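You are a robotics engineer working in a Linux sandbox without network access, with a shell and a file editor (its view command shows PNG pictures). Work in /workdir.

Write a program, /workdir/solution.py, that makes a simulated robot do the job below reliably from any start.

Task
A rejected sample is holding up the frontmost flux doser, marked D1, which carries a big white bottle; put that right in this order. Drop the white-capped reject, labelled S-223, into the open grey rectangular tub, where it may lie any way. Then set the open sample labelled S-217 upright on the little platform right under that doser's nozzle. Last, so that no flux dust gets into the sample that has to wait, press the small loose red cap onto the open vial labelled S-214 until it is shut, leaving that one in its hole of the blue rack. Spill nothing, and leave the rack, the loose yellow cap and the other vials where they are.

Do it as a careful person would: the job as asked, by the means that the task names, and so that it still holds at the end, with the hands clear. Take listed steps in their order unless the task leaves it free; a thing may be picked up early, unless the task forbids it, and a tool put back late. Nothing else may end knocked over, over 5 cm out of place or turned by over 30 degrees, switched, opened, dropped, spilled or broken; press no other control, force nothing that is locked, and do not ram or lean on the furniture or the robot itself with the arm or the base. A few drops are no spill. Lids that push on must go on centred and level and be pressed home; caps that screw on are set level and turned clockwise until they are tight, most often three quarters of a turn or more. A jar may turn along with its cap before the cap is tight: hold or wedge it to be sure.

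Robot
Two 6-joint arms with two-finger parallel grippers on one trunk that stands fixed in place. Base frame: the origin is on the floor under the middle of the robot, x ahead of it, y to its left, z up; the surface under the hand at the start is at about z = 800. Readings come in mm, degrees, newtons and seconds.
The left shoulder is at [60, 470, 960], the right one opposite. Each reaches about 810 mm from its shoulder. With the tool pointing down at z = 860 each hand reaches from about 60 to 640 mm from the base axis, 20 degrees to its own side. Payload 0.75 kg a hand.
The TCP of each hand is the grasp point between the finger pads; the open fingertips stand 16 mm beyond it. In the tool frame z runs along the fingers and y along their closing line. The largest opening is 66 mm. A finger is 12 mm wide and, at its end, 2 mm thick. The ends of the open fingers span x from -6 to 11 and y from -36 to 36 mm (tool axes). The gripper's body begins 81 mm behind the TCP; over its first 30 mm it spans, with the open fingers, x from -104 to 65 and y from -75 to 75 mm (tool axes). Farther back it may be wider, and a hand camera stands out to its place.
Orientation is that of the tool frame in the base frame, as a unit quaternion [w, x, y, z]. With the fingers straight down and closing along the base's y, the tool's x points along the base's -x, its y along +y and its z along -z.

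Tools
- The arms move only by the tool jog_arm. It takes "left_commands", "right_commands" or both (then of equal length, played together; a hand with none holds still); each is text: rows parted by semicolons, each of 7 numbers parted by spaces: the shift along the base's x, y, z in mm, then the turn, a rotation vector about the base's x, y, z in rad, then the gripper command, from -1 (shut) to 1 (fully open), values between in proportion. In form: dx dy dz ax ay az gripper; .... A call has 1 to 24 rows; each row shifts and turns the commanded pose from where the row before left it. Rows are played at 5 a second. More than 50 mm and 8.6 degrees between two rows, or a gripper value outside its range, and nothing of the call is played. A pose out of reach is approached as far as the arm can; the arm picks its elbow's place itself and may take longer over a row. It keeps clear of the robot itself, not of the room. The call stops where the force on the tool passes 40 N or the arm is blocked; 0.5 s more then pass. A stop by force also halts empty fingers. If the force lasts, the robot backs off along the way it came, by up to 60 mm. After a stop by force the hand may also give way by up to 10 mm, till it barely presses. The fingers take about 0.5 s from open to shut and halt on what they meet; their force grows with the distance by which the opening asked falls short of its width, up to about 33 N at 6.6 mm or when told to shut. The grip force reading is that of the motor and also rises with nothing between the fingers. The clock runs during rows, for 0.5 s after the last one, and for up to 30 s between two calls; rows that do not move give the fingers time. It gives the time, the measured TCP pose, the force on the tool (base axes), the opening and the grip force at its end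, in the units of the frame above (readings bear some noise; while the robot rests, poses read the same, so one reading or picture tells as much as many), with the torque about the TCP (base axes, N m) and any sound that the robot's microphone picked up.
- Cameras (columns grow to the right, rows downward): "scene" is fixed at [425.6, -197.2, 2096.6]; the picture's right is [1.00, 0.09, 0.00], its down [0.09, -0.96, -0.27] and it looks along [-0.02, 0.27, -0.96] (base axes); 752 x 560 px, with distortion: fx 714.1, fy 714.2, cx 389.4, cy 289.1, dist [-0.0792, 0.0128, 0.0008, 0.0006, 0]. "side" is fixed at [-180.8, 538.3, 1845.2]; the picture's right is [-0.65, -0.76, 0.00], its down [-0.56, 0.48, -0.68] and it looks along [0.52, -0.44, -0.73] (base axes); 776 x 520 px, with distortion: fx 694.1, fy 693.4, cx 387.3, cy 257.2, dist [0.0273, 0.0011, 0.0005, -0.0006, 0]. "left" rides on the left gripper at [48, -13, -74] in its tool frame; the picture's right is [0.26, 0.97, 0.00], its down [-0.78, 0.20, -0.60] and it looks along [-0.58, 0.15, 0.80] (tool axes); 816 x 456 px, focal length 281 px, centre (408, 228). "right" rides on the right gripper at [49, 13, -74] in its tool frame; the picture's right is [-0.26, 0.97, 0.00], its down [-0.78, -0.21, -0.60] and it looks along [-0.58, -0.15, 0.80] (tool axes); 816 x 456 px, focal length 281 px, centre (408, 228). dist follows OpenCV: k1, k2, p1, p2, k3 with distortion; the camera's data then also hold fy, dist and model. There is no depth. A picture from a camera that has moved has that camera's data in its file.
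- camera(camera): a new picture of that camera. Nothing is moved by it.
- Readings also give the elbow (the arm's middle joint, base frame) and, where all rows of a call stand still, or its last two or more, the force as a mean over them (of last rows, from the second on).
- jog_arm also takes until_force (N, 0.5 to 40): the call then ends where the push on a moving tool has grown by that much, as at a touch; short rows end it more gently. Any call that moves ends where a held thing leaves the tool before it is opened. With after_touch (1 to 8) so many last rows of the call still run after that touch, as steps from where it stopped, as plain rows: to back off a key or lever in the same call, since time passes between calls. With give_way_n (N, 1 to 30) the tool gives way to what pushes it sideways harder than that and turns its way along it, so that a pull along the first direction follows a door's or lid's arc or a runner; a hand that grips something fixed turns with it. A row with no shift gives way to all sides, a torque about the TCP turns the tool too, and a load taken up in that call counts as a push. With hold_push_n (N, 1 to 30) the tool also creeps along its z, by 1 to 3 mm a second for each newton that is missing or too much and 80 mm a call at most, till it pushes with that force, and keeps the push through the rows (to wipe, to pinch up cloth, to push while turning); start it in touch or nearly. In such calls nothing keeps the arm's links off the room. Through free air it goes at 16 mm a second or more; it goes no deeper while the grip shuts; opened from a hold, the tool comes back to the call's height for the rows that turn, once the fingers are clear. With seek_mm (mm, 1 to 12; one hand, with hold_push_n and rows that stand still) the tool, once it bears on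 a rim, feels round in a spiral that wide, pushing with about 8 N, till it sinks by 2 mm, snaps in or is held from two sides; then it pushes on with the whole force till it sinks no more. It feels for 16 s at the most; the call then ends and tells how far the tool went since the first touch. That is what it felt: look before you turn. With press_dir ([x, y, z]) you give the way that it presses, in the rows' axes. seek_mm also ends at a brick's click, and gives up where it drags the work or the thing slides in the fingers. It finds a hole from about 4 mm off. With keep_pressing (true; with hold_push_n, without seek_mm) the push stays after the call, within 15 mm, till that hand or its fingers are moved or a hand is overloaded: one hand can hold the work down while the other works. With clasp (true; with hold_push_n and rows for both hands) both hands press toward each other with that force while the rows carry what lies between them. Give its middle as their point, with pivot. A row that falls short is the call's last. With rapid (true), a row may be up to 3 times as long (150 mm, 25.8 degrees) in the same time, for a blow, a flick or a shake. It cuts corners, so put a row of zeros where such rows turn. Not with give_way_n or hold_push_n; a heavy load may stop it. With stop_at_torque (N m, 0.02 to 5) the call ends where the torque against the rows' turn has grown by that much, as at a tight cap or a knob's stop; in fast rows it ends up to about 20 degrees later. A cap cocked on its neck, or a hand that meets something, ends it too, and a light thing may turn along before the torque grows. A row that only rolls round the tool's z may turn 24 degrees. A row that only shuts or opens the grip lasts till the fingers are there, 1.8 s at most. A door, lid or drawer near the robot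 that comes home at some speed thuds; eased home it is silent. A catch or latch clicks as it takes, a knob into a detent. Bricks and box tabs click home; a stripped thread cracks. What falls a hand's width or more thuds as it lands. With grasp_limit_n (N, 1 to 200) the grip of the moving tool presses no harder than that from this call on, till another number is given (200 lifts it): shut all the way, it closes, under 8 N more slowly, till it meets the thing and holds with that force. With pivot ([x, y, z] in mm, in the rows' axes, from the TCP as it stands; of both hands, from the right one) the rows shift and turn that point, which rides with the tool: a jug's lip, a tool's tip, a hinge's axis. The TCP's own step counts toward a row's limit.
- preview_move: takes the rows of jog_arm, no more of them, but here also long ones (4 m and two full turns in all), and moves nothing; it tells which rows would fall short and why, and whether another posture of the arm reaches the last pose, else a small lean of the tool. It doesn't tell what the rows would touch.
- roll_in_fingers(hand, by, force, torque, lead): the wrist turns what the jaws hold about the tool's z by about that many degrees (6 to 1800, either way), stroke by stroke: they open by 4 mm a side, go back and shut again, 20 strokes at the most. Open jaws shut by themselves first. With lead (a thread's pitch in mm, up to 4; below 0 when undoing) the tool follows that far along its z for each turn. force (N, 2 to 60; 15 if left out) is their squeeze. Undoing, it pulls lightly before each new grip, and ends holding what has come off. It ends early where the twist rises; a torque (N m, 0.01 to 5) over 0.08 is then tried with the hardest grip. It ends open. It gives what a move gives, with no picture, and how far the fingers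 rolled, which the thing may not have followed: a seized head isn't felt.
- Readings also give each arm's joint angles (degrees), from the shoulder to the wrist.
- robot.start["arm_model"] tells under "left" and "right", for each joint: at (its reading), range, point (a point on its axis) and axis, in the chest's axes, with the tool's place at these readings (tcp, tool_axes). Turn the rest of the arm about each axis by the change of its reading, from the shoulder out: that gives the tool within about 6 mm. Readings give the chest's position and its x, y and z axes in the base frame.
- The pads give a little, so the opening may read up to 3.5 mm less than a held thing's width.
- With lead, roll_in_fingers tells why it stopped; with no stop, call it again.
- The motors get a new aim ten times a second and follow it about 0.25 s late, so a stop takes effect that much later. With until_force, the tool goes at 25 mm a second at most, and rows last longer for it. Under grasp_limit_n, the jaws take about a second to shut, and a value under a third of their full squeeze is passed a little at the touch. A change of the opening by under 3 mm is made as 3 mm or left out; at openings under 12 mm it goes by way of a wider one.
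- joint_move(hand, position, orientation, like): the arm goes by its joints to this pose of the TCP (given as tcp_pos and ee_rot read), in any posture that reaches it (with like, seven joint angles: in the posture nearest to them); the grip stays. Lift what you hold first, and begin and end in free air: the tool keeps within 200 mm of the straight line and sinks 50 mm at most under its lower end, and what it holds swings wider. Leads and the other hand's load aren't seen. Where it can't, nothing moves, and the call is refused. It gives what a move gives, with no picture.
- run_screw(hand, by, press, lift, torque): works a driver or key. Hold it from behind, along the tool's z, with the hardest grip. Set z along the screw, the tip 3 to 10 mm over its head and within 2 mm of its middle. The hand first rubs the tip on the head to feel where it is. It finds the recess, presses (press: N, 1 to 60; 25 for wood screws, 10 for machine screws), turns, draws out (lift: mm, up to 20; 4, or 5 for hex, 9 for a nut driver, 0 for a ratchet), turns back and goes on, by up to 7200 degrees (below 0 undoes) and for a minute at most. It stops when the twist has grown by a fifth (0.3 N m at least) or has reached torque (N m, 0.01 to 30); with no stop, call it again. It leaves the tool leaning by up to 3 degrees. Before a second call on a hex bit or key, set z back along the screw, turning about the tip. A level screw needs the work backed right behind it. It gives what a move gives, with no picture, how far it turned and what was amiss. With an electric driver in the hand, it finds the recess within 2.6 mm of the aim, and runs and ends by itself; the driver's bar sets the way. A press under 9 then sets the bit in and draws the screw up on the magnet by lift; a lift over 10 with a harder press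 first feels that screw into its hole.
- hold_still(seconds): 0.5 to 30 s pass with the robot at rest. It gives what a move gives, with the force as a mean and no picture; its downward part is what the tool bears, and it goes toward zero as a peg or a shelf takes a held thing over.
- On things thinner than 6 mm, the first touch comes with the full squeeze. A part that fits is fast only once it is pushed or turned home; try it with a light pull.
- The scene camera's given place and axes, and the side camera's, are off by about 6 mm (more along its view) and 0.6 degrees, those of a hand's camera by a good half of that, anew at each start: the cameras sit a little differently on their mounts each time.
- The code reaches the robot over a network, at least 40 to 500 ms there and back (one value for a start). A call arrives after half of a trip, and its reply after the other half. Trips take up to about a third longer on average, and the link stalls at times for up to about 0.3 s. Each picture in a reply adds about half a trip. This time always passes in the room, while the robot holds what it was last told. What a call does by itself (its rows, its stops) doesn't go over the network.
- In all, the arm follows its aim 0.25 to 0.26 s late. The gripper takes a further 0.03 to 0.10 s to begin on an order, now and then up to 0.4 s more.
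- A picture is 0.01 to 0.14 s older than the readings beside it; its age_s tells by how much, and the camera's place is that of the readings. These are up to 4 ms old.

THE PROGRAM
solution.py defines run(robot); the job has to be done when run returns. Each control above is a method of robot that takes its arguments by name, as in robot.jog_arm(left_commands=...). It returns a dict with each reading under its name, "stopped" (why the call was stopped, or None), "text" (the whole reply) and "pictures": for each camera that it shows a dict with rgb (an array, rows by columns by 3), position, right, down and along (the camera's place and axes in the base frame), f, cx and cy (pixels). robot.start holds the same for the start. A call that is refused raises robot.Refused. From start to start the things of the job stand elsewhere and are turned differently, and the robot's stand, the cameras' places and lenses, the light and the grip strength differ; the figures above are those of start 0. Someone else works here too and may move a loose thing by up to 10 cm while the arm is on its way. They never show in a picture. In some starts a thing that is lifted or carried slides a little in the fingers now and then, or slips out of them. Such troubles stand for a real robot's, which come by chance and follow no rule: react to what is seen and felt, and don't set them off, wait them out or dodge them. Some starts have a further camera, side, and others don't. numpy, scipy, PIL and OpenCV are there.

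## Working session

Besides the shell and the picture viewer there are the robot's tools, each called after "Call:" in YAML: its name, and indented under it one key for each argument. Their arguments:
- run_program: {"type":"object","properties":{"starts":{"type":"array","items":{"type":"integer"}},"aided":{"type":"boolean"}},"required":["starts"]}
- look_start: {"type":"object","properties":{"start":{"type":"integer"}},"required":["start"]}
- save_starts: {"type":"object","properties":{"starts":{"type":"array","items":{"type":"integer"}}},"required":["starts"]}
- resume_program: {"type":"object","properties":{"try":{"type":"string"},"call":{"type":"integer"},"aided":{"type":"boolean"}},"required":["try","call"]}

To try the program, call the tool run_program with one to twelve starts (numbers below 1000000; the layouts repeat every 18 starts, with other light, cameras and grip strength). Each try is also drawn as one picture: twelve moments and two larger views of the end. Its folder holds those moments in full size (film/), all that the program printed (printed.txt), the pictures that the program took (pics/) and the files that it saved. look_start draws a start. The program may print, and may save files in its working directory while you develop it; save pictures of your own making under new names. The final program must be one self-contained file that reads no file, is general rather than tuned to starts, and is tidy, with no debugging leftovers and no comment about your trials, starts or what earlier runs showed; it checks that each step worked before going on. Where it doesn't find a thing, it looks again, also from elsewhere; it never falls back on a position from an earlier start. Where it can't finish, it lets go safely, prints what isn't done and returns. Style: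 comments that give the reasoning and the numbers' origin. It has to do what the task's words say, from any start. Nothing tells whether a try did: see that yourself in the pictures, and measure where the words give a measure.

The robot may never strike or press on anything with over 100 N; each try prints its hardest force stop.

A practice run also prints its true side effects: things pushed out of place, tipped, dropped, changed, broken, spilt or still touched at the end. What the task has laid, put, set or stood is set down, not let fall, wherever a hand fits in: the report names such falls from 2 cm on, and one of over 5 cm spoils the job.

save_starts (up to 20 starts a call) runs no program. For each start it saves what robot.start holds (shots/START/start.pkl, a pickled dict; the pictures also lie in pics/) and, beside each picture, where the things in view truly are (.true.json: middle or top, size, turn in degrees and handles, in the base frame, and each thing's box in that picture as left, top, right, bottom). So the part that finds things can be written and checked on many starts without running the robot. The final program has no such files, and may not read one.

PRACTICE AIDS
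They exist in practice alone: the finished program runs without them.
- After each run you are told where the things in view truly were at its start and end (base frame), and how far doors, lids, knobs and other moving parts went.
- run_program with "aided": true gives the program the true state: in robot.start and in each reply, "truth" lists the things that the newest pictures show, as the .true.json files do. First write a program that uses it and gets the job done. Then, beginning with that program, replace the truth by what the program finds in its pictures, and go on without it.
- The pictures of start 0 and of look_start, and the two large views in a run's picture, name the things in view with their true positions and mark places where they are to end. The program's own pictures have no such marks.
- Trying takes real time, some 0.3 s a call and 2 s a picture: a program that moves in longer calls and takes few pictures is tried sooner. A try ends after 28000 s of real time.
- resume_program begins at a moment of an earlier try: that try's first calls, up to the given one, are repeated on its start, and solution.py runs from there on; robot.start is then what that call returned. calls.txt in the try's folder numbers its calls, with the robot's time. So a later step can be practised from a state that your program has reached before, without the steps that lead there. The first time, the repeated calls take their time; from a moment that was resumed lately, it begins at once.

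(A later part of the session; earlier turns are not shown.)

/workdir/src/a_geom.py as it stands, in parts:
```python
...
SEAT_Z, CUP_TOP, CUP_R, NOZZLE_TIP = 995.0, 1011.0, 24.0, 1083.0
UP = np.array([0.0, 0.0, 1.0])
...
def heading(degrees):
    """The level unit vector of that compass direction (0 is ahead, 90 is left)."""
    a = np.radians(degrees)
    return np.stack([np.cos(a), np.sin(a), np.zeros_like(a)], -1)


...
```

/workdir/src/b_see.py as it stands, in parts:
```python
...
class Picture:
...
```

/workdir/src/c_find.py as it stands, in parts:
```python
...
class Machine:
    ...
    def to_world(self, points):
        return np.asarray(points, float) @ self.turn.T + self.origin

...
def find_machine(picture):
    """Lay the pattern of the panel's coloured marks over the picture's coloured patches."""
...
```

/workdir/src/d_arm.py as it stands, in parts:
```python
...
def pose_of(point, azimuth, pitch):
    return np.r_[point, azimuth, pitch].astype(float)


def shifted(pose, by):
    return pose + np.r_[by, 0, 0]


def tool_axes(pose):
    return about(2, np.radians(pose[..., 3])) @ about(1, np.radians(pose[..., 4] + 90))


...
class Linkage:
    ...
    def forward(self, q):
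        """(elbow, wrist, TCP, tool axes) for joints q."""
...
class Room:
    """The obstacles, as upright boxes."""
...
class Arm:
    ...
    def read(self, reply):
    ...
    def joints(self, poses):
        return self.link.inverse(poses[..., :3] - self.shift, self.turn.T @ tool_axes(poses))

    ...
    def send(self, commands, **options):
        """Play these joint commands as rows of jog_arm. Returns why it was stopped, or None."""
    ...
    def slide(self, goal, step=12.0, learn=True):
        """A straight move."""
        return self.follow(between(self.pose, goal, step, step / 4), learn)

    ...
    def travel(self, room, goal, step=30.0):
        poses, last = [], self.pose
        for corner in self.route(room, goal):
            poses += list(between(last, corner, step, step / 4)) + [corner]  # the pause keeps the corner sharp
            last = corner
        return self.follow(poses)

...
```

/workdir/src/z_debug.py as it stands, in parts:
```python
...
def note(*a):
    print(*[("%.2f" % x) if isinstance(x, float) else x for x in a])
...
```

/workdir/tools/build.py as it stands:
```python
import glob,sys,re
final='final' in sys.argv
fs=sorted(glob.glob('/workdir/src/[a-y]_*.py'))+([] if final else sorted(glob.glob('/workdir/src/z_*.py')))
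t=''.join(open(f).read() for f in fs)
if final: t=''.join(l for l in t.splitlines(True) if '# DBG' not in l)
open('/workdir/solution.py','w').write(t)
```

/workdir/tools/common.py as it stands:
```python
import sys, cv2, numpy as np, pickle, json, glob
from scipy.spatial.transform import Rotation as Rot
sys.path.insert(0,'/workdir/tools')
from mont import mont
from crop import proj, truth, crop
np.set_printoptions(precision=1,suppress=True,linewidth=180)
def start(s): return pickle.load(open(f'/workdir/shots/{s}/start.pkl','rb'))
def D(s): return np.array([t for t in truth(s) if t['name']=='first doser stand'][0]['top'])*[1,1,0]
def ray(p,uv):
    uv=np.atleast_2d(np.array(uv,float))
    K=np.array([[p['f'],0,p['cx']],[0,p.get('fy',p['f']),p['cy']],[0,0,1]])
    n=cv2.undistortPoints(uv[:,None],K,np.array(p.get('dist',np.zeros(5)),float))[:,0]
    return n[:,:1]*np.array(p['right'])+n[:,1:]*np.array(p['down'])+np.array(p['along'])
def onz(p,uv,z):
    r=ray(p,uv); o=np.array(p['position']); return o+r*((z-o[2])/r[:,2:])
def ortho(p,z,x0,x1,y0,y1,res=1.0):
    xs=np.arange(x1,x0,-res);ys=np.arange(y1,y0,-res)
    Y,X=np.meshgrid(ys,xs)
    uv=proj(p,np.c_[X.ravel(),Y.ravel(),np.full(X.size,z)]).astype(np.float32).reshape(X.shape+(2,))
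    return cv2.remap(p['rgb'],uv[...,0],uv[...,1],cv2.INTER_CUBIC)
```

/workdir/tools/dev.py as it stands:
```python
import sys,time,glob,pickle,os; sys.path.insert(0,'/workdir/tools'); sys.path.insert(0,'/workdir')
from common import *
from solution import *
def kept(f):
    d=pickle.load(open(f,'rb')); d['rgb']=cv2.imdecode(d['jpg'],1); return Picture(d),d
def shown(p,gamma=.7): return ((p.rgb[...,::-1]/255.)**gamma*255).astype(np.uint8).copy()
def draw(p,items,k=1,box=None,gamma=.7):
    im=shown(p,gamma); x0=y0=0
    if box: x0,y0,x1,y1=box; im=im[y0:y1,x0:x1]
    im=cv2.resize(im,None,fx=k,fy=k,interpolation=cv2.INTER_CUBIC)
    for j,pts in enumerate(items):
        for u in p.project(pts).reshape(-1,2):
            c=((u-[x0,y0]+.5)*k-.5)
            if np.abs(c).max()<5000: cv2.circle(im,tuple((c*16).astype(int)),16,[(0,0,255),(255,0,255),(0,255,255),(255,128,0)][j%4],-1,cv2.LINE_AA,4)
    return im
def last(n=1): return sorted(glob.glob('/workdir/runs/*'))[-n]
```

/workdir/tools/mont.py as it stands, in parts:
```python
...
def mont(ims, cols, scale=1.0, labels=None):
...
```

View /workdir/runs/006_start9/film.png

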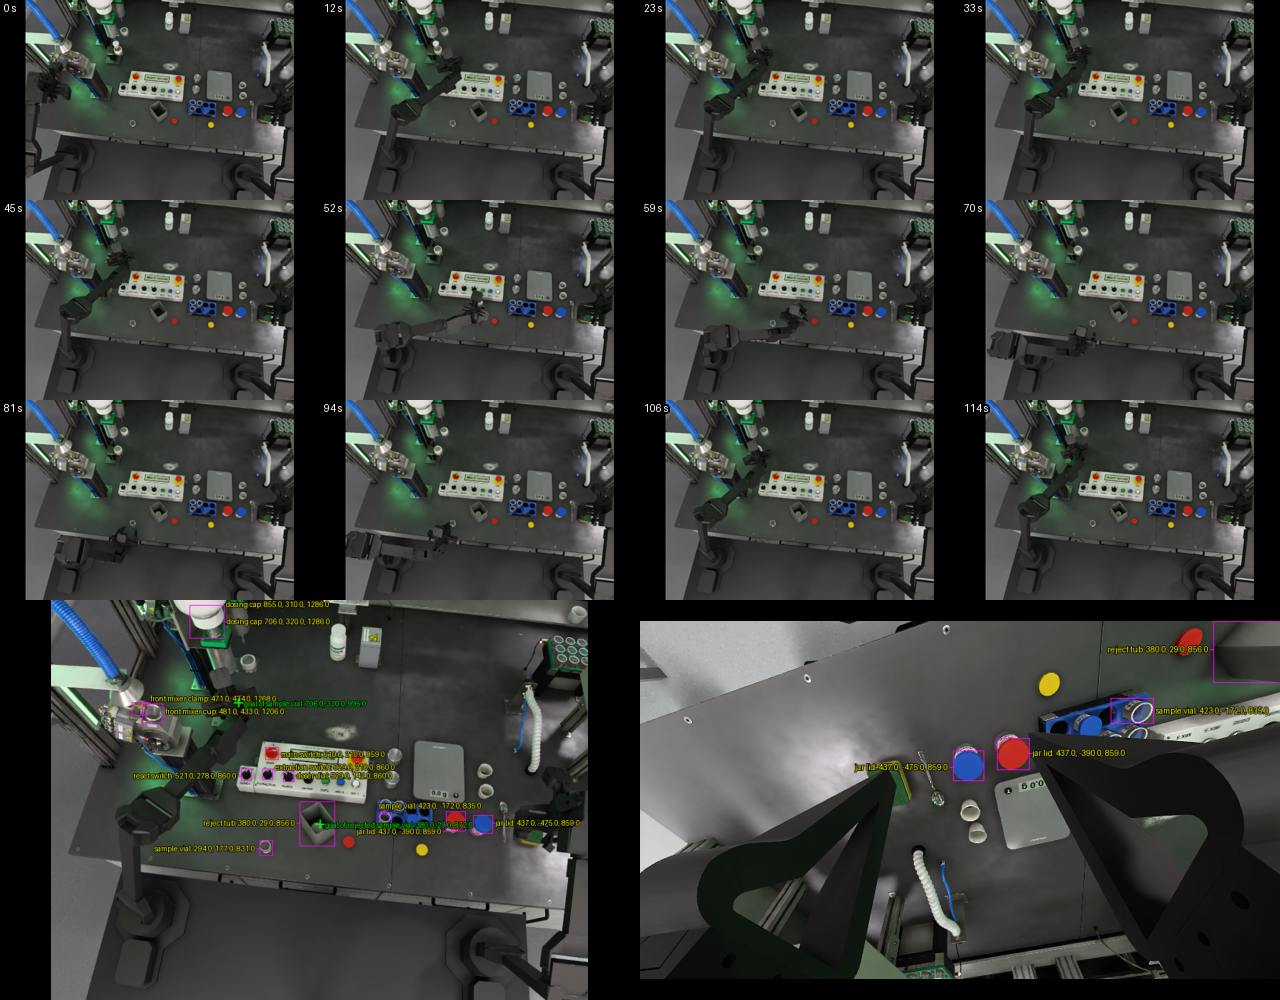

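```bash
cd /workdir && sed -n 58,75p runs/006_start9/calls.txt | cut -c1-420; python3 - <<'E'
exec(open('/workdir/tools/dev.py').read())
s=start(9)
print(s['arm_model']['left'])
print(s['text'][:3000])
E
```

```text
58 72.6 s camera
59 73.7 s jog_arm
60 74.6 s jog_arm
61 75.6 s jog_arm
62 76.5 s jog_arm
63 77.4 s jog_arm
64 78.3 s jog_arm
65 79.2 s jog_arm
66 79.4 s camera
67 80.8 s jog_arm
68 81.7 s jog_arm
69 82.6 s jog_arm
70 83.5 s jog_arm
71 84.4 s jog_arm
72 85.3 s jog_arm
73 86.3 s jog_arm
74 86.5 s camera
75 88.9 s jog_arm
{'at': [0.1, -19.22, 0.0, 90.78, -0.1, 108.85, 0.12], 'range': [[-175.0, 175.0], [-104.0, 70.0], [0.0, 0.0], [2.0, 178.0], [-175.0, 175.0], [-105.0, 126.0], [-175.0, 175.0]], 'point': [[60.0, 470.0, -48.1], [60.0, 470.0, 0.0], [60.0, 470.0, 0.0], [17.4, 470.1, 302.9], [207.2, 469.8, 366.2], [302.0, 469.6, 397.8], [301.3, 469.8, 293.1]], 'axis': [[0.0, 0.0, -1.0], [0.0017, 1.0, 0.0], [0.0, 0.0, 0.0], [0.0017, 1.0, 0.0], [-0.9486, 0.0016, -0.3164], [0.0011, 1.0, 0.0017], [0.007, -0.0017, 1.0]], 'slides': [False, False, False, False, False, False, False], 'tcp': [300.7, 469.9, 198.1], 'tool_axes': [[-1.0, -0.0018, 0.0062], [-0.0018, 1.0, 0.0017], [-0.0062, 0.0017, -1.0]]}
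time_s: 0.0
left_tcp_pos: [301.0, 469.9, 1158.0]
left_ee_rot: [-0.003, -0.001, 1.0, 0.001]
left_wrist_force: [0.1, -0.1, 0.3]
left_wrist_torque: [-0.04, 0.04, -0.03]
left_finger_gap: 66.0
left_gripper_force: 0.1
left_joint angles: [0.1, -19.2, 0.0, 90.8, -0.1, 108.8, 0.1]
left_elbow: [17.0, 470.1, 1263.2]
right_tcp_pos: [300.5, -470.4, 1158.7]
right_ee_rot: [-0.002, -0.001, 1.0, -0.001]
right_wrist_force: [0.3, -0.8, -0.8]
right_wrist_torque: [-0.02, 0.01, -0.04]
right_finger_gap: 66.0
right_gripper_force: 0.2
right_joint angles: [0.0, -19.3, 0.0, 90.7, -0.1, 108.9, -0.2]
right_elbow: [16.9, -470.0, 1262.9]
chest position: [-0.0, -0.1, 960.0]
chest axes: [[1.0, 0.0, 0.0], [0.0, 1.0, 0.0], [0.0, 0.0, 1.0]]
```

```bash
cd /workdir && python3 - <<'E'
exec(open('/workdir/tools/dev.py').read())
fs=sorted(glob.glob(last()+'/k*.pkl'))
ims=[];lab=[]
for f in fs:
    if any(t in f for t in ['k006','k008','k009','k010','k011','k012','k014','k015','k016','k017','k018','k019']):
        p,d=kept(f); ims.append(shown(p)); lab.append(f.split('/')[-1])
cv2.imwrite('view/a.png',mont(ims,3,0.8,lab))
E
```

```text
(no output)
```

View /workdir/view/a.png

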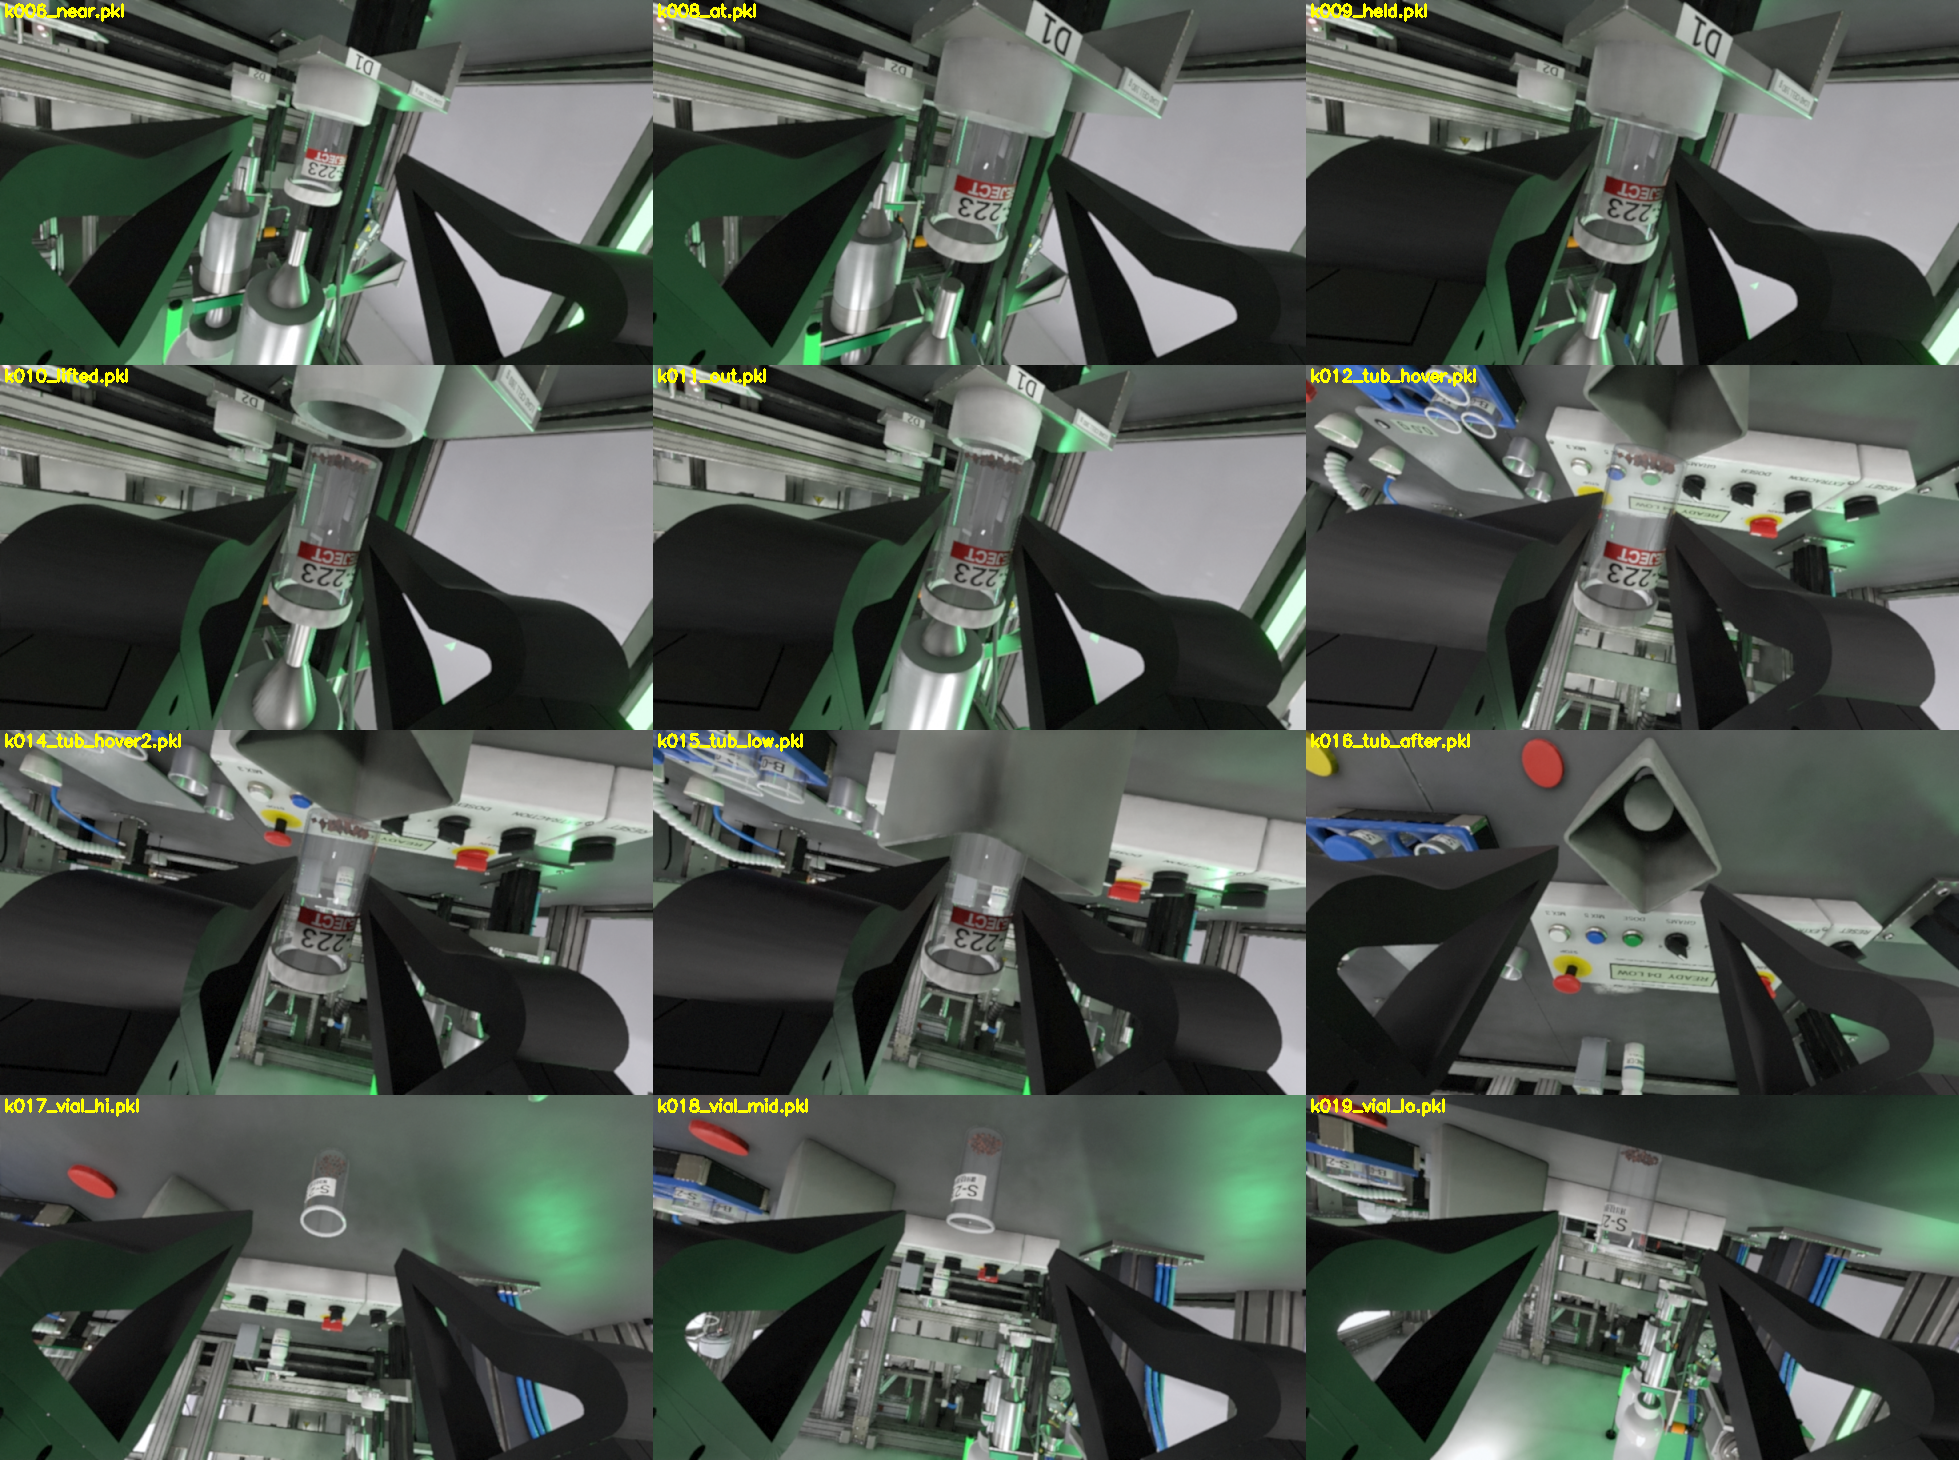

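```bash
cd /workdir && cat runs/003_start9/solution.py | tail -60; head -c 5000 runs/003_start9/printed.txt
```

```text
import numpy as np
from scipy.spatial.transform import Rotation as Rot
np.set_printoptions(precision=2,suppress=True,linewidth=200)
def rx(a): c,s=np.cos(a),np.sin(a); return np.array([[1,0,0],[0,c,-s],[0,s,c]])
def ry(a): c,s=np.cos(a),np.sin(a); return np.array([[c,0,s],[0,1,0],[-s,0,c]])
def rz(a): c,s=np.cos(a),np.sin(a); return np.array([[c,-s,0],[s,c,0],[0,0,1]])
T=ry(np.pi/2)
SH={'left':np.array([60,470,960.]),'right':np.array([60,-470,960.])}
L1,L2,L3,OFF=305.85,300.0,199.7,np.radians(11.23)
def fk(h,q):
    Z=rz(q[0]);e=SH[h]+Z@ry(q[1]+OFF)@[0,0,L1];F=Z@ry(q[1]+q[2]-np.pi/2);w=e+F[:,0]*L2
    R=F@rx(q[3])@ry(q[4])@rx(q[5])@T
    return w+R[:,2]*L3,R
def ik(h,p,R,flip=1):
    w=p-R[:,2]*L3-SH[h];d=np.linalg.norm(w);az=np.arctan2(w[1],w[0]);lean=np.arctan2(np.hypot(w[0],w[1]),w[2])
    q1=lean-np.arccos((L1**2+d*d-L2**2)/(2*L1*d))-OFF
    q2=np.pi-np.arccos((L1**2+L2**2-d*d)/(2*L1*L2))+OFF
    M=(rz(az)@ry(q1+q2-np.pi/2)).T@R@T.T
    q4=flip*np.arccos(np.clip(M[0,0],-1,1))
    return np.array([az,q1,q2,np.arctan2(flip*M[1,0],-flip*M[2,0]),q4,np.arctan2(flip*M[0,1],flip*M[0,2])])
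def tool(az,pitch): return rz(np.radians(az))@ry(np.radians(pitch))@T
def joints(r,h):
    s=-1 if h=='left' else 1; q=np.radians(r[h+'_joint angles']); return q[[0,1,3,4,5,6]]*[s,1,1,s,1,s]
def pose(r,h):
    q=r[h+'_ee_rot']; return np.array(r[h+'_tcp_pos']),Rot.from_quat(q[1:]+q[:1]).as_matrix()
def run(robot):
    cmd={'left':(np.array([300,470,1160.]),tool(0,90)),'right':(np.array([300,-470,1160.]),tool(0,90))}
    def go(h,p1,R1,n=None,tag=''):
        p,R=cmd[h];d=np.array(p1)-p;w=Rot.from_matrix(R1@R.T).as_rotvec();n=n or int(max(np.linalg.norm(d)/30,np.linalg.norm(w)/0.1))+1
        row=' '.join('%.5f'%v for v in np.r_[d/n,w/n])+' 1'
        r=robot.jog_arm(**{h+'_commands':';'.join([row]*n)}); cmd[h]=(np.array(p1,float),R1)
        qc=ik(h,*cmd[h]);qm=ik(h,*pose(r,h))
        print(tag,np.degrees(qm),'lag',np.degrees(qc-qm),'dp',pose(r,h)[0]-p1,r[h+'_wrist_force'],r['stopped'])
        return r
    def sweep(h):
        q=ik(h,*cmd[h]); print('sweep',cmd[h][0],np.degrees(q))
        st=np.radians([-.3,-.6,-.6,.6,.6,.6])
        for k in list(range(1,9))+list(range(7,-1,-1)):
            r=go(h,*fk(h,q+k*st),tag='%d'%k)
        print(np.degrees(joints(r,h)))
    go('left',[300,250,1160],tool(-30,90))
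    go('left',[480,160,1100],tool(10,50))
    go('left',[600,240,1050],tool(25,20))
    sweep('left')
    r=robot.camera(camera='left'); print([t for t in r['truth'] if 'vial' in t['name']])
    go('left',[480,160,1100],tool(10,50))
    go('left',[300,300,1100],tool(-20,50))
    go('left',[260,200,900],tool(-10,20))
    sweep('left')
    r=robot.camera(camera='left')
    go('right',[400,-200,1000],tool(30,90))
    go('right',[400,-200,920],tool(30,90))
    sweep('right')
    r=robot.camera(camera='right')
 [-42.24  -3.22  74.8    0.05 108.84 -12.43] lag [-0.27 -0.19 -0.18 -0.05 -0.04 -0.08] dp [ 1.3  1.1 -2. ] [-7.4, 7.9, -10.7] None
 [-48.48  17.11  68.91  34.45  74.75 -61.63] lag [-0.06 -0.18 -0.29  0.32 -0.71 -0.56] dp [-1.7  2.  -4.8] [-9.8, 11.8, -5.3] None
 [-40.02  28.34  77.28  74.81  61.92 -96.87] lag [ 0.12 -0.49  0.15  0.39 -0.26 -0.17] dp [-0.4 -1.1 -4.8] [-0.6, -1.3, 5.1] None
sweep [ 600.  240. 1050.] [-39.9   27.85  77.44  75.2   61.66 -97.04]
1 [-40.05  28.32  77.38  75.46  62.16 -96.65] lag [-0.16 -1.07 -0.55  0.34  0.1   0.21] dp [  0.69   0.86 -15.01] [-5.6, 7.4, -2.5] None
2 [-40.46  28.39  76.77  76.    63.04 -96.37] lag [-0.04 -1.74 -0.53  0.4  -0.18  0.53] dp [  0.9   -0.33 -21.53] [-4.5, 5.6, -4.7] None
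3 [-40.57  28.41  76.37  76.74  63.34 -95.68] lag [-0.23 -2.36 -0.74  0.26  0.12  0.44] dp [  3.04  -0.18 -28.64] [-0.6, 2.8, -6.5] None
4 [-41.07  28.3   75.68  77.65  64.21 -95.24] lag [-0.03 -2.85 -0.64 -0.04 -0.15  0.6 ] dp [  3.49  -2.3  -31.74] [1.7, 0.5, -7.6] None
5 [-41.48  27.78  74.94  78.11  64.93 -94.5 ] lag [ 0.08 -2.93 -0.5   0.09 -0.27  0.46] dp [  3.56  -3.77 -31.93] [2.0, 0.8, -7.8] None
6 [-41.81  27.18  73.93  78.35  65.48 -93.69] lag [ 0.11 -2.92 -0.1   0.45 -0.22  0.25] dp [  4.25  -5.21 -30.3 ] [1.6, -0.3, -6.7] None
7 [-42.02  26.56  73.43  79.14  65.97 -92.99] lag [ 0.02 -2.91 -0.19  0.26 -0.11  0.16] dp [  5.26  -5.03 -30.14] [1.6, 0.0, -6.9] None
8 [-42.35  25.89  72.98  79.72  66.49 -92.68] lag [ 0.05 -2.84 -0.34  0.29 -0.03  0.44] dp [  5.37  -5.71 -30.44] [1.7, 0.2, -7.6] None
7 [-42.27  25.87  72.85  79.41  66.55 -92.7 ] lag [ 0.27 -2.22  0.38 -0.   -0.69 -0.13] dp [  2.96  -4.93 -18.74] [-1.9, 0.1, -3.6] None
6 [-42.    25.83  73.46  78.9   65.62 -93.22] lag [ 0.3  -1.58  0.37 -0.09 -0.36 -0.22] dp [  1.95  -4.81 -12.5 ] [0.0, -1.7, 0.4] None
5 [-41.67  25.81  74.14  78.14  65.07 -94.02] lag [ 0.27 -0.96  0.3   0.06 -0.41 -0.01] dp [ 0.46 -3.17 -7.43] [3.2, -4.9, 5.1] None
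4 [-41.53  25.93  74.89  77.88  64.79 -94.77] lag [ 0.43 -0.47  0.14 -0.27 -0.73  0.13] dp [-1.51 -2.6  -2.64] [1.1, -2.3, 5.0] None
3 [-41.2   26.27  75.82  77.41  64.24 -95.48] lag [ 0.4  -0.22 -0.18 -0.41 -0.78  0.24] dp [-2.26 -1.28 -1.84] [0.2, -3.2, 4.7] None
2 [-40.78  26.79  76.3   76.6   63.21 -95.72] lag [ 0.28 -0.14 -0.06 -0.2  -0.35 -0.12] dp [-1.3  -1.53 -1.03] [-1.2, -1.8, 4.9] None
1 [-40.38  27.52  76.62  75.92  62.6  -96.23] lag [ 0.18 -0.26  0.22 -0.12 -0.34 -0.21] dp [-0.31 -1.24 -0.71] [-0.2, -1.6, 4.9] None
0 [-40.19  28.06  77.76  75.69  62.02 -97.38] lag [ 0.29 -0.2  -0.32 -0.49 -0.36  0.35] dp [-1.5 -1.2 -2.5] [0.7, -2.2, 4.4] None
[-40.2  28.   77.8  75.6  62.  -97.2]
[{'name': 'rejected sample vial', 'centre': [706.0, 320.0, 1026.0], 'size': [32.0, 31.0, 62.0], 'yaw': -90.0, 'tilt': 0, 'foot_top_z': [995.0, 1057.0]}, {'name': 'sample vial', 'centre': [294.0, 177.0, 831.0], 'size': [32.0, 31.0, 62.0], 'yaw': -43.0, 'tilt': 0, 'foot_top_z': [800.0, 862.0]}, {'name': 'sample vial', 'centre': [423.0, -172.0, 835.0], 'size': [32.0, 31.0, 62.0], 'yaw': -90.0, 'tilt': 0, 'foot_top_z': [804.0, 866.0]}, {'name': 'vial cap', 'centre': [706.0, 320.0, 1056.0], 'size': [37.0, 36.0, 8.0], 'yaw': -90.0, 'tilt': 0, 'foot_top_z': [1052.0, 1060.0]}]
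 [-48.54  19.07  69.8   35.41  73.34 -62.91] lag [-0.   -2.15 -1.18 -0.64  0.71  0.72] dp [  3.8  -2.2 -24.8] [1.9, 0.7, -8.0] None
 [-46.63 -34.26 122.65  20.35  57.33 -32.32] lag [ 0.06 -1.3   0.18 -0.41  0.14  0.32] dp [ 3.3 -2.4 -4.6] [5.5, -7.9, 5.1] None
 [ -86.37   10.86  145.49   93.74   66.04 -154.58] lag [ 0.03  0.34 -0.52  0.32  0.22 -0.02] dp [-0.6  3.3 -0.9] [1.0, 8.1, 5.0] None
sweep [260. 200. 900.] [ -86.34   11.2   144.97   94.06   66.26 -154.6 ]
1 [ -86.48   11.3   144.76   94.84   66.84 -154.55] lag [-0.16 -0.71 -0.39 -0.18  0.02  0.55] dp [ 0.53  2.95 -4.52] [1.7, 7.8, 2.7] None
2 [ -87.     11.1   144.2    94.96   67.47 -153.58] lag [ 0.06 -1.1  -0.43  0.3  -0.    0.17] dp [-0.43  4.11 -7.32] [1.2, 4.4, -3.6] None
3 [ -87.08   10.93  143.68   95.86   67.91 -152.83] lag [-0.16 -1.53 -0.51 -0.    0.15  0.03] dp [ 0.42  4.39 -9.98] [0.5, -0.8, -9.2] None
4 [ -87.18   10.58  143.12   96.54   68.57 -152.63] lag [-0.35 -1.78 -0.55 -0.08  0.09  0.43] dp [  1.48   5.07 -11.3 ] [2.1, 1.8, -8.7] None
5 [ -87.51    9.94  142.4    96.82   69.08 -151.7 ] lag [-0.33 -1.75 -0.43  0.25  0.18  0.09] dp [  1.44   4.74 -11.68] [1.6, 2.1, -9.8] None
6 [ -87.77    9.46  142.13   97.99   69.91 -151.83] lag [-0.37 -1.87 -0.76 -0.33 -0.05  0.83] dp [  1.7    5.11 -12.1 ] [1.0, 2.1, -9.8] None
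7 [ -88.22    8.6   141.77   98.49   70.32 -151.15] lag [-0.22 -1.6  -1.   -0.23  0.15  0.74] dp [  0.76   5.47 -12.47] [1.7, 0.0, -9.8] None
8 [ -88.69    7.91  140.89   98.47   71.02 -150.16] lag [-0.05 -1.52 -0.71  0.39  0.04  0.36] dp [  0.31   4.9  -11.88] [2.3, 1.6, -9.0] None
7 [ -88.63    7.9   140.81   98.03   70.93 -150.41] lag [ 0.19 -0.91 -0.04  0.23 -0.47  0.01] dp [-0.44  1.07 -4.17] [-2.0, -4.0, -2.8] None
6 [ -88.36    7.85  141.52
```

```bash
cd /workdir && mkdir -p old && cp src/y_main.py old/y_main_proto1.py && cat > src/y_main.py <<'E'


def run(robot):
    np.set_printoptions(precision=2)
    scene = Picture(robot.start["pictures"]["scene"])
    m = find_machine(scene); room = Room(m)
    a = Arm(robot,'left')
    az=25;P=22
    g=pose_of(m.to_world([0,0,SEAT_Z+38])-heading(az)*3,az,P)
    a.travel(room,shifted(g,-heading(az+15)*110+UP*10)+[0,0,0,10,0])
    def step(j,d,rows=1):
        q=a.command.copy(); q[j]+=np.radians(d); q0=a.q.copy(); a.send([q]*rows)
        note('j',j,d,'moved',np.degrees(a.q-q0),'lag',np.degrees(a.command-a.q))
    for k in range(3): step(0,0)
    for j in (4,3,2,1,0):
        if j==1:
            for k in range(5): step(j,.1)
            step(j,-2.4)
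            for k in range(10): step(j,-.1)
        else:
            for k in range(10): step(j,.1)
            for k in range(14): step(j,-.1)
    a.travel(room,pose_of([260,190,960],-10,40))
    def preview(goal):
        p0,r0=a.link.forward(a.command)[2:]
        v=np.r_[goal[:3]-p0,Rotation.from_matrix(tool_axes(goal)@r0.T).as_rotvec()]
        r=robot.preview_move(left_commands=' '.join('%.4f'%x for x in v)+' 1')
        note(goal,np.degrees(a.joints(goal)),{k:v for k,v in r.items() if k!='text'},r['text'][:400])
    for goal in [[262,191,842,-10,22],[297,185,842,-10,22],[297,185,842,-25,22],[297,185,842,-40,22],[297,185,842,5,22],[297,185,842,-10,30]]:
        preview(np.array(goal,float))
    a.slide(pose_of([262,191,870],-10,22)); note(a.reply['text'])
    a.slide(pose_of([262,191,842],-10,22)); note(a.reply['text'])
E
python3 tools/build.py
```

```text
(no output)
```

Call:
run_program:
  starts: [9]
  aided: true

```text
start 9: the program ran to its end; ended at 119 s after 125 calls; force stops 0; side effects: none; picture: runs/007_start9/film.png
truly, at the start (base frame, mm): rejected sample vial middle [706.0, 320.0, 1026.0], turned -90.0 degrees; reject tub middle [381.0, 31.0, 856.0], turned 42.0 degrees; sample vial middle [294.0, 177.0, 831.0], turned -43.0 degrees; first doser stand top [706.0, 320.0, 995.0], turned -90.0 degrees; sample vial middle [423.0, -172.0, 835.0], turned -90.0 degrees; front mixer cup middle [481.0, 433.0, 1206.0], turned to 0.0 degrees (shut 0.0, open 360.0); front mixer clamp middle [471.0, 434.0, 1268.0], turned to 0.0 degrees (shut 0.0, open 155.0); front clamp shoe middle [471.0, 453.0, 1273.0], slid to -0.0 (shut 0.0, open 4.0); jar lid middle [437.0, -475.0, 859.0], turned -90.0 degrees; jar lid middle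 [437.0, -390.0, 859.0], turned -90.0 degrees; limestone jar middle [437.0, -475.0, 831.0], turned -90.0 degrees; iron ore jar middle [437.0, -390.0, 831.0], turned -90.0 degrees; vial cap middle [423.0, -256.0, 865.0], turned -90.0 degrees; vial cap middle [350.0, -300.0, 804.0], turned -90.0 degrees; dosed sample vial middle [423.0, -256.0, 835.0], turned -90.0 degrees; sample spoon middle [472.0, -565.0, 807.0], turned 0.0 degrees
truly, at the end (base frame, mm): rejected sample vial middle [706.0, 320.0, 1026.0], turned -90.0 degrees; reject tub middle [381.0, 31.0, 856.0], turned 42.0 degrees; sample vial middle [294.0, 177.0, 831.0], turned -43.0 degrees; first doser stand top [706.0, 320.0, 995.0], turned -90.0 degrees; sample vial middle [423.0, -172.0, 835.0], turned -90.0 degrees; extraction switch middle [529.0, 210.0, 860.0], turned to 60.0 degrees (shut 0.0, open 60.0); doser dial middle [529.0, 142.0, 860.0], turned to 0.0 degrees (shut 0.0, open 135.0); vial drawer middle [387.0, 46.0, 662.0], slid to 0.0 (shut 0.0, open 400.0); reset switch middle [521.0, 278.0, 860.0], turned to 60.0 degrees (shut 0.0, open 60.0); vial cap middle [350.0, -70.0, 804.0], turned -90.0 degrees; grams dial middle [529.0, 78.0, 860.0], turned to 0.0 degrees (shut 0.0, open 100.0); dose button middle [529.0, 22.0, 856.0], slid to -0.0 (shut 0.0, open 4.0); jar lid middle [437.0, -475.0, 859.0], turned -90.0 degrees; jar lid middle [437.0, -390.0, 859.0], turned -90.0 degrees; front mixer button middle [529.0, -26.0, 856.0], slid to -0.0 (shut 0.0, open 4.0); main switch middle [610.0, 210.0, 859.0], turned to 90.0 degrees (shut 0.0, open 90.0)
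truly, parts that move: front mixer cup turns from 0 (shut) to 360 (open) degrees: 0 at the start, 0 to 0 on the way, 0 at the end; front mixer clamp turns from 0 (shut) to 155 (open) degrees: 0 at the start, 0 to 0 on the way, 0 at the end; front clamp shoe slides from 0 (shut) to 4 (open) mm: -0 at the start, -0 to -0 on the way, -0 at the end; main switch turns from 0 (shut) to 90 (open) degrees: 90 at the start, 90 to 90 on the way, 90 at the end; extraction switch turns from 0 (shut) to 60 (open) degrees: 60 at the start, 60 to 60 on the way, 60 at the end; reset switch turns from 0 (shut) to 60 (open) degrees: 60 at the start, 60 to 60 on the way, 60 at the end; doser dial turns from 0 (shut) to 135 (open) degrees: 0 at the start, 0 to 0 on the way, 0 at the end; grams dial turns from 0 (shut) to 100 (open) degrees: 0 at the start, 0 to 0 on the way, 0 at the end
al drawer', 'centre': [387.0, 46.0, 662.0], 'handles': [[197.0, 46.0, 696.0]], 'moves': 'slides', 'axis': [-1.0, 0.0, 0.0], 'now': 0.0, 'shut_open': [0.0, 400.0]}, {'name': 'limestone jar', 'centre': [437.0, -475.0, 831.0], 'size': [50.0, 48.0, 62.0], 'yaw': -90.0, 'tilt': 0, 'foot_top_z': [800.0, 862.0]}, {'name': 'front mixer button', 'centre': [529.0, -26.0, 856.0], 'handles': [[529.0, -26.0, 861.0]], 'moves': 'slides', 'axis': [0.0, 0.0, -1.0], 'now': -0.0, 'shut_open': [0.0, 4.0]}], 'pictures': {}} every row is in reach
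   follow left [262. 191. 870. -10.  22.] err [-1.   2.1  0.1] lag [ 0.44  0.67 -0.07  0.7  -0.07 -0.39] [0 1 1 1 1 0] F [ 2.1 -2.8  5.7]
time_s: 118.2
left_tcp_pos: [261.0, 193.1, 870.1]
left_ee_rot: [0.554, 0.07, 0.828, -0.045]
left_wrist_force: [2.1, -2.8, 5.7]
left_wrist_torque: [0.05, 0.46, -0.1]
left_finger_gap: 66.0
left_gripper_force: 0.2
left_joint angles: [85.6, 17.2, 0.0, 143.0, -95.0, 64.2, 158.3]
left_elbow: [71.0, 325.2, 1229.1]
right_tcp_pos: [300.2, -470.6, 1158.7]
right_ee_rot: [-0.003, -0.001, 1.0, -0.001]
right_wrist_force: [-0.2, -1.0, 0.1]
right_wrist_torque: [0.0, 0.0, -0.02]
right_finger_gap: 66.0
right_gripper_force: 0.0
right_joint angles: [-0.1, -19.2, 0.0, 90.6, -0.1, 109.0, -0.2]
right_elbow: [16.9, -470.0, 1262.9]
left joints allow a turn about the tool's z of: [40.0, -10.0]
chest position: [-0.0, -0.1, 960.0]
chest axes: [[1.0, 0.0, 0.0], [0.0, 1.0, 0.0], [0.0, 0.0, 1.0]]
   follow left [262. 191. 842. -10.  22.] err [-0.3 -1.4 23.3] lag [ 0.6   5.88 -1.89  3.07  0.26 -6.01] [1 1 0 1 1 0] F [0.  9.8 8.8]
time_s: 119.1
left_tcp_pos: [261.7, 189.6, 865.3]
left_ee_rot: [0.559, 0.073, 0.825, -0.047]
left_wrist_force: [0.0, 9.8, 8.8]
left_wrist_torque: [0.13, 0.72, -0.18]
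left_finger_gap: 66.0
left_gripper_force: 0.0
left_joint angles: [85.7, 19.1, 0.0, 142.4, -96.2, 64.9, 159.9]
left_elbow: [72.0, 316.1, 1223.8]
left hand out of reach, approached as far as the arm can: row 1 (row 1: the arm would meet the robot's body; short by 5.0 mm and 1.0 degrees)
right_tcp_pos: [300.2, -470.6, 1158.7]
right_ee_rot: [-0.003, -0.001, 1.0, -0.001]
right_wrist_force: [-0.1, 0.7, -0.3]
right_wrist_torque: [0.02, 0.01, 0.0]
right_finger_gap: 66.0
right_gripper_force: 0.1
right_joint angles: [-0.1, -19.2, 0.0, 90.6, -0.1, 109.0, -0.2]
right_elbow: [16.9, -470.0, 1262.9]
left joints allow a turn about the tool's z of: [0.0, -10.0]
chest position: [-0.0, -0.1, 960.0]
chest axes: [[1.0, 0.0, 0.0], [0.0, 1.0, 0.0], [0.0, 0.0, 1.0]]
```

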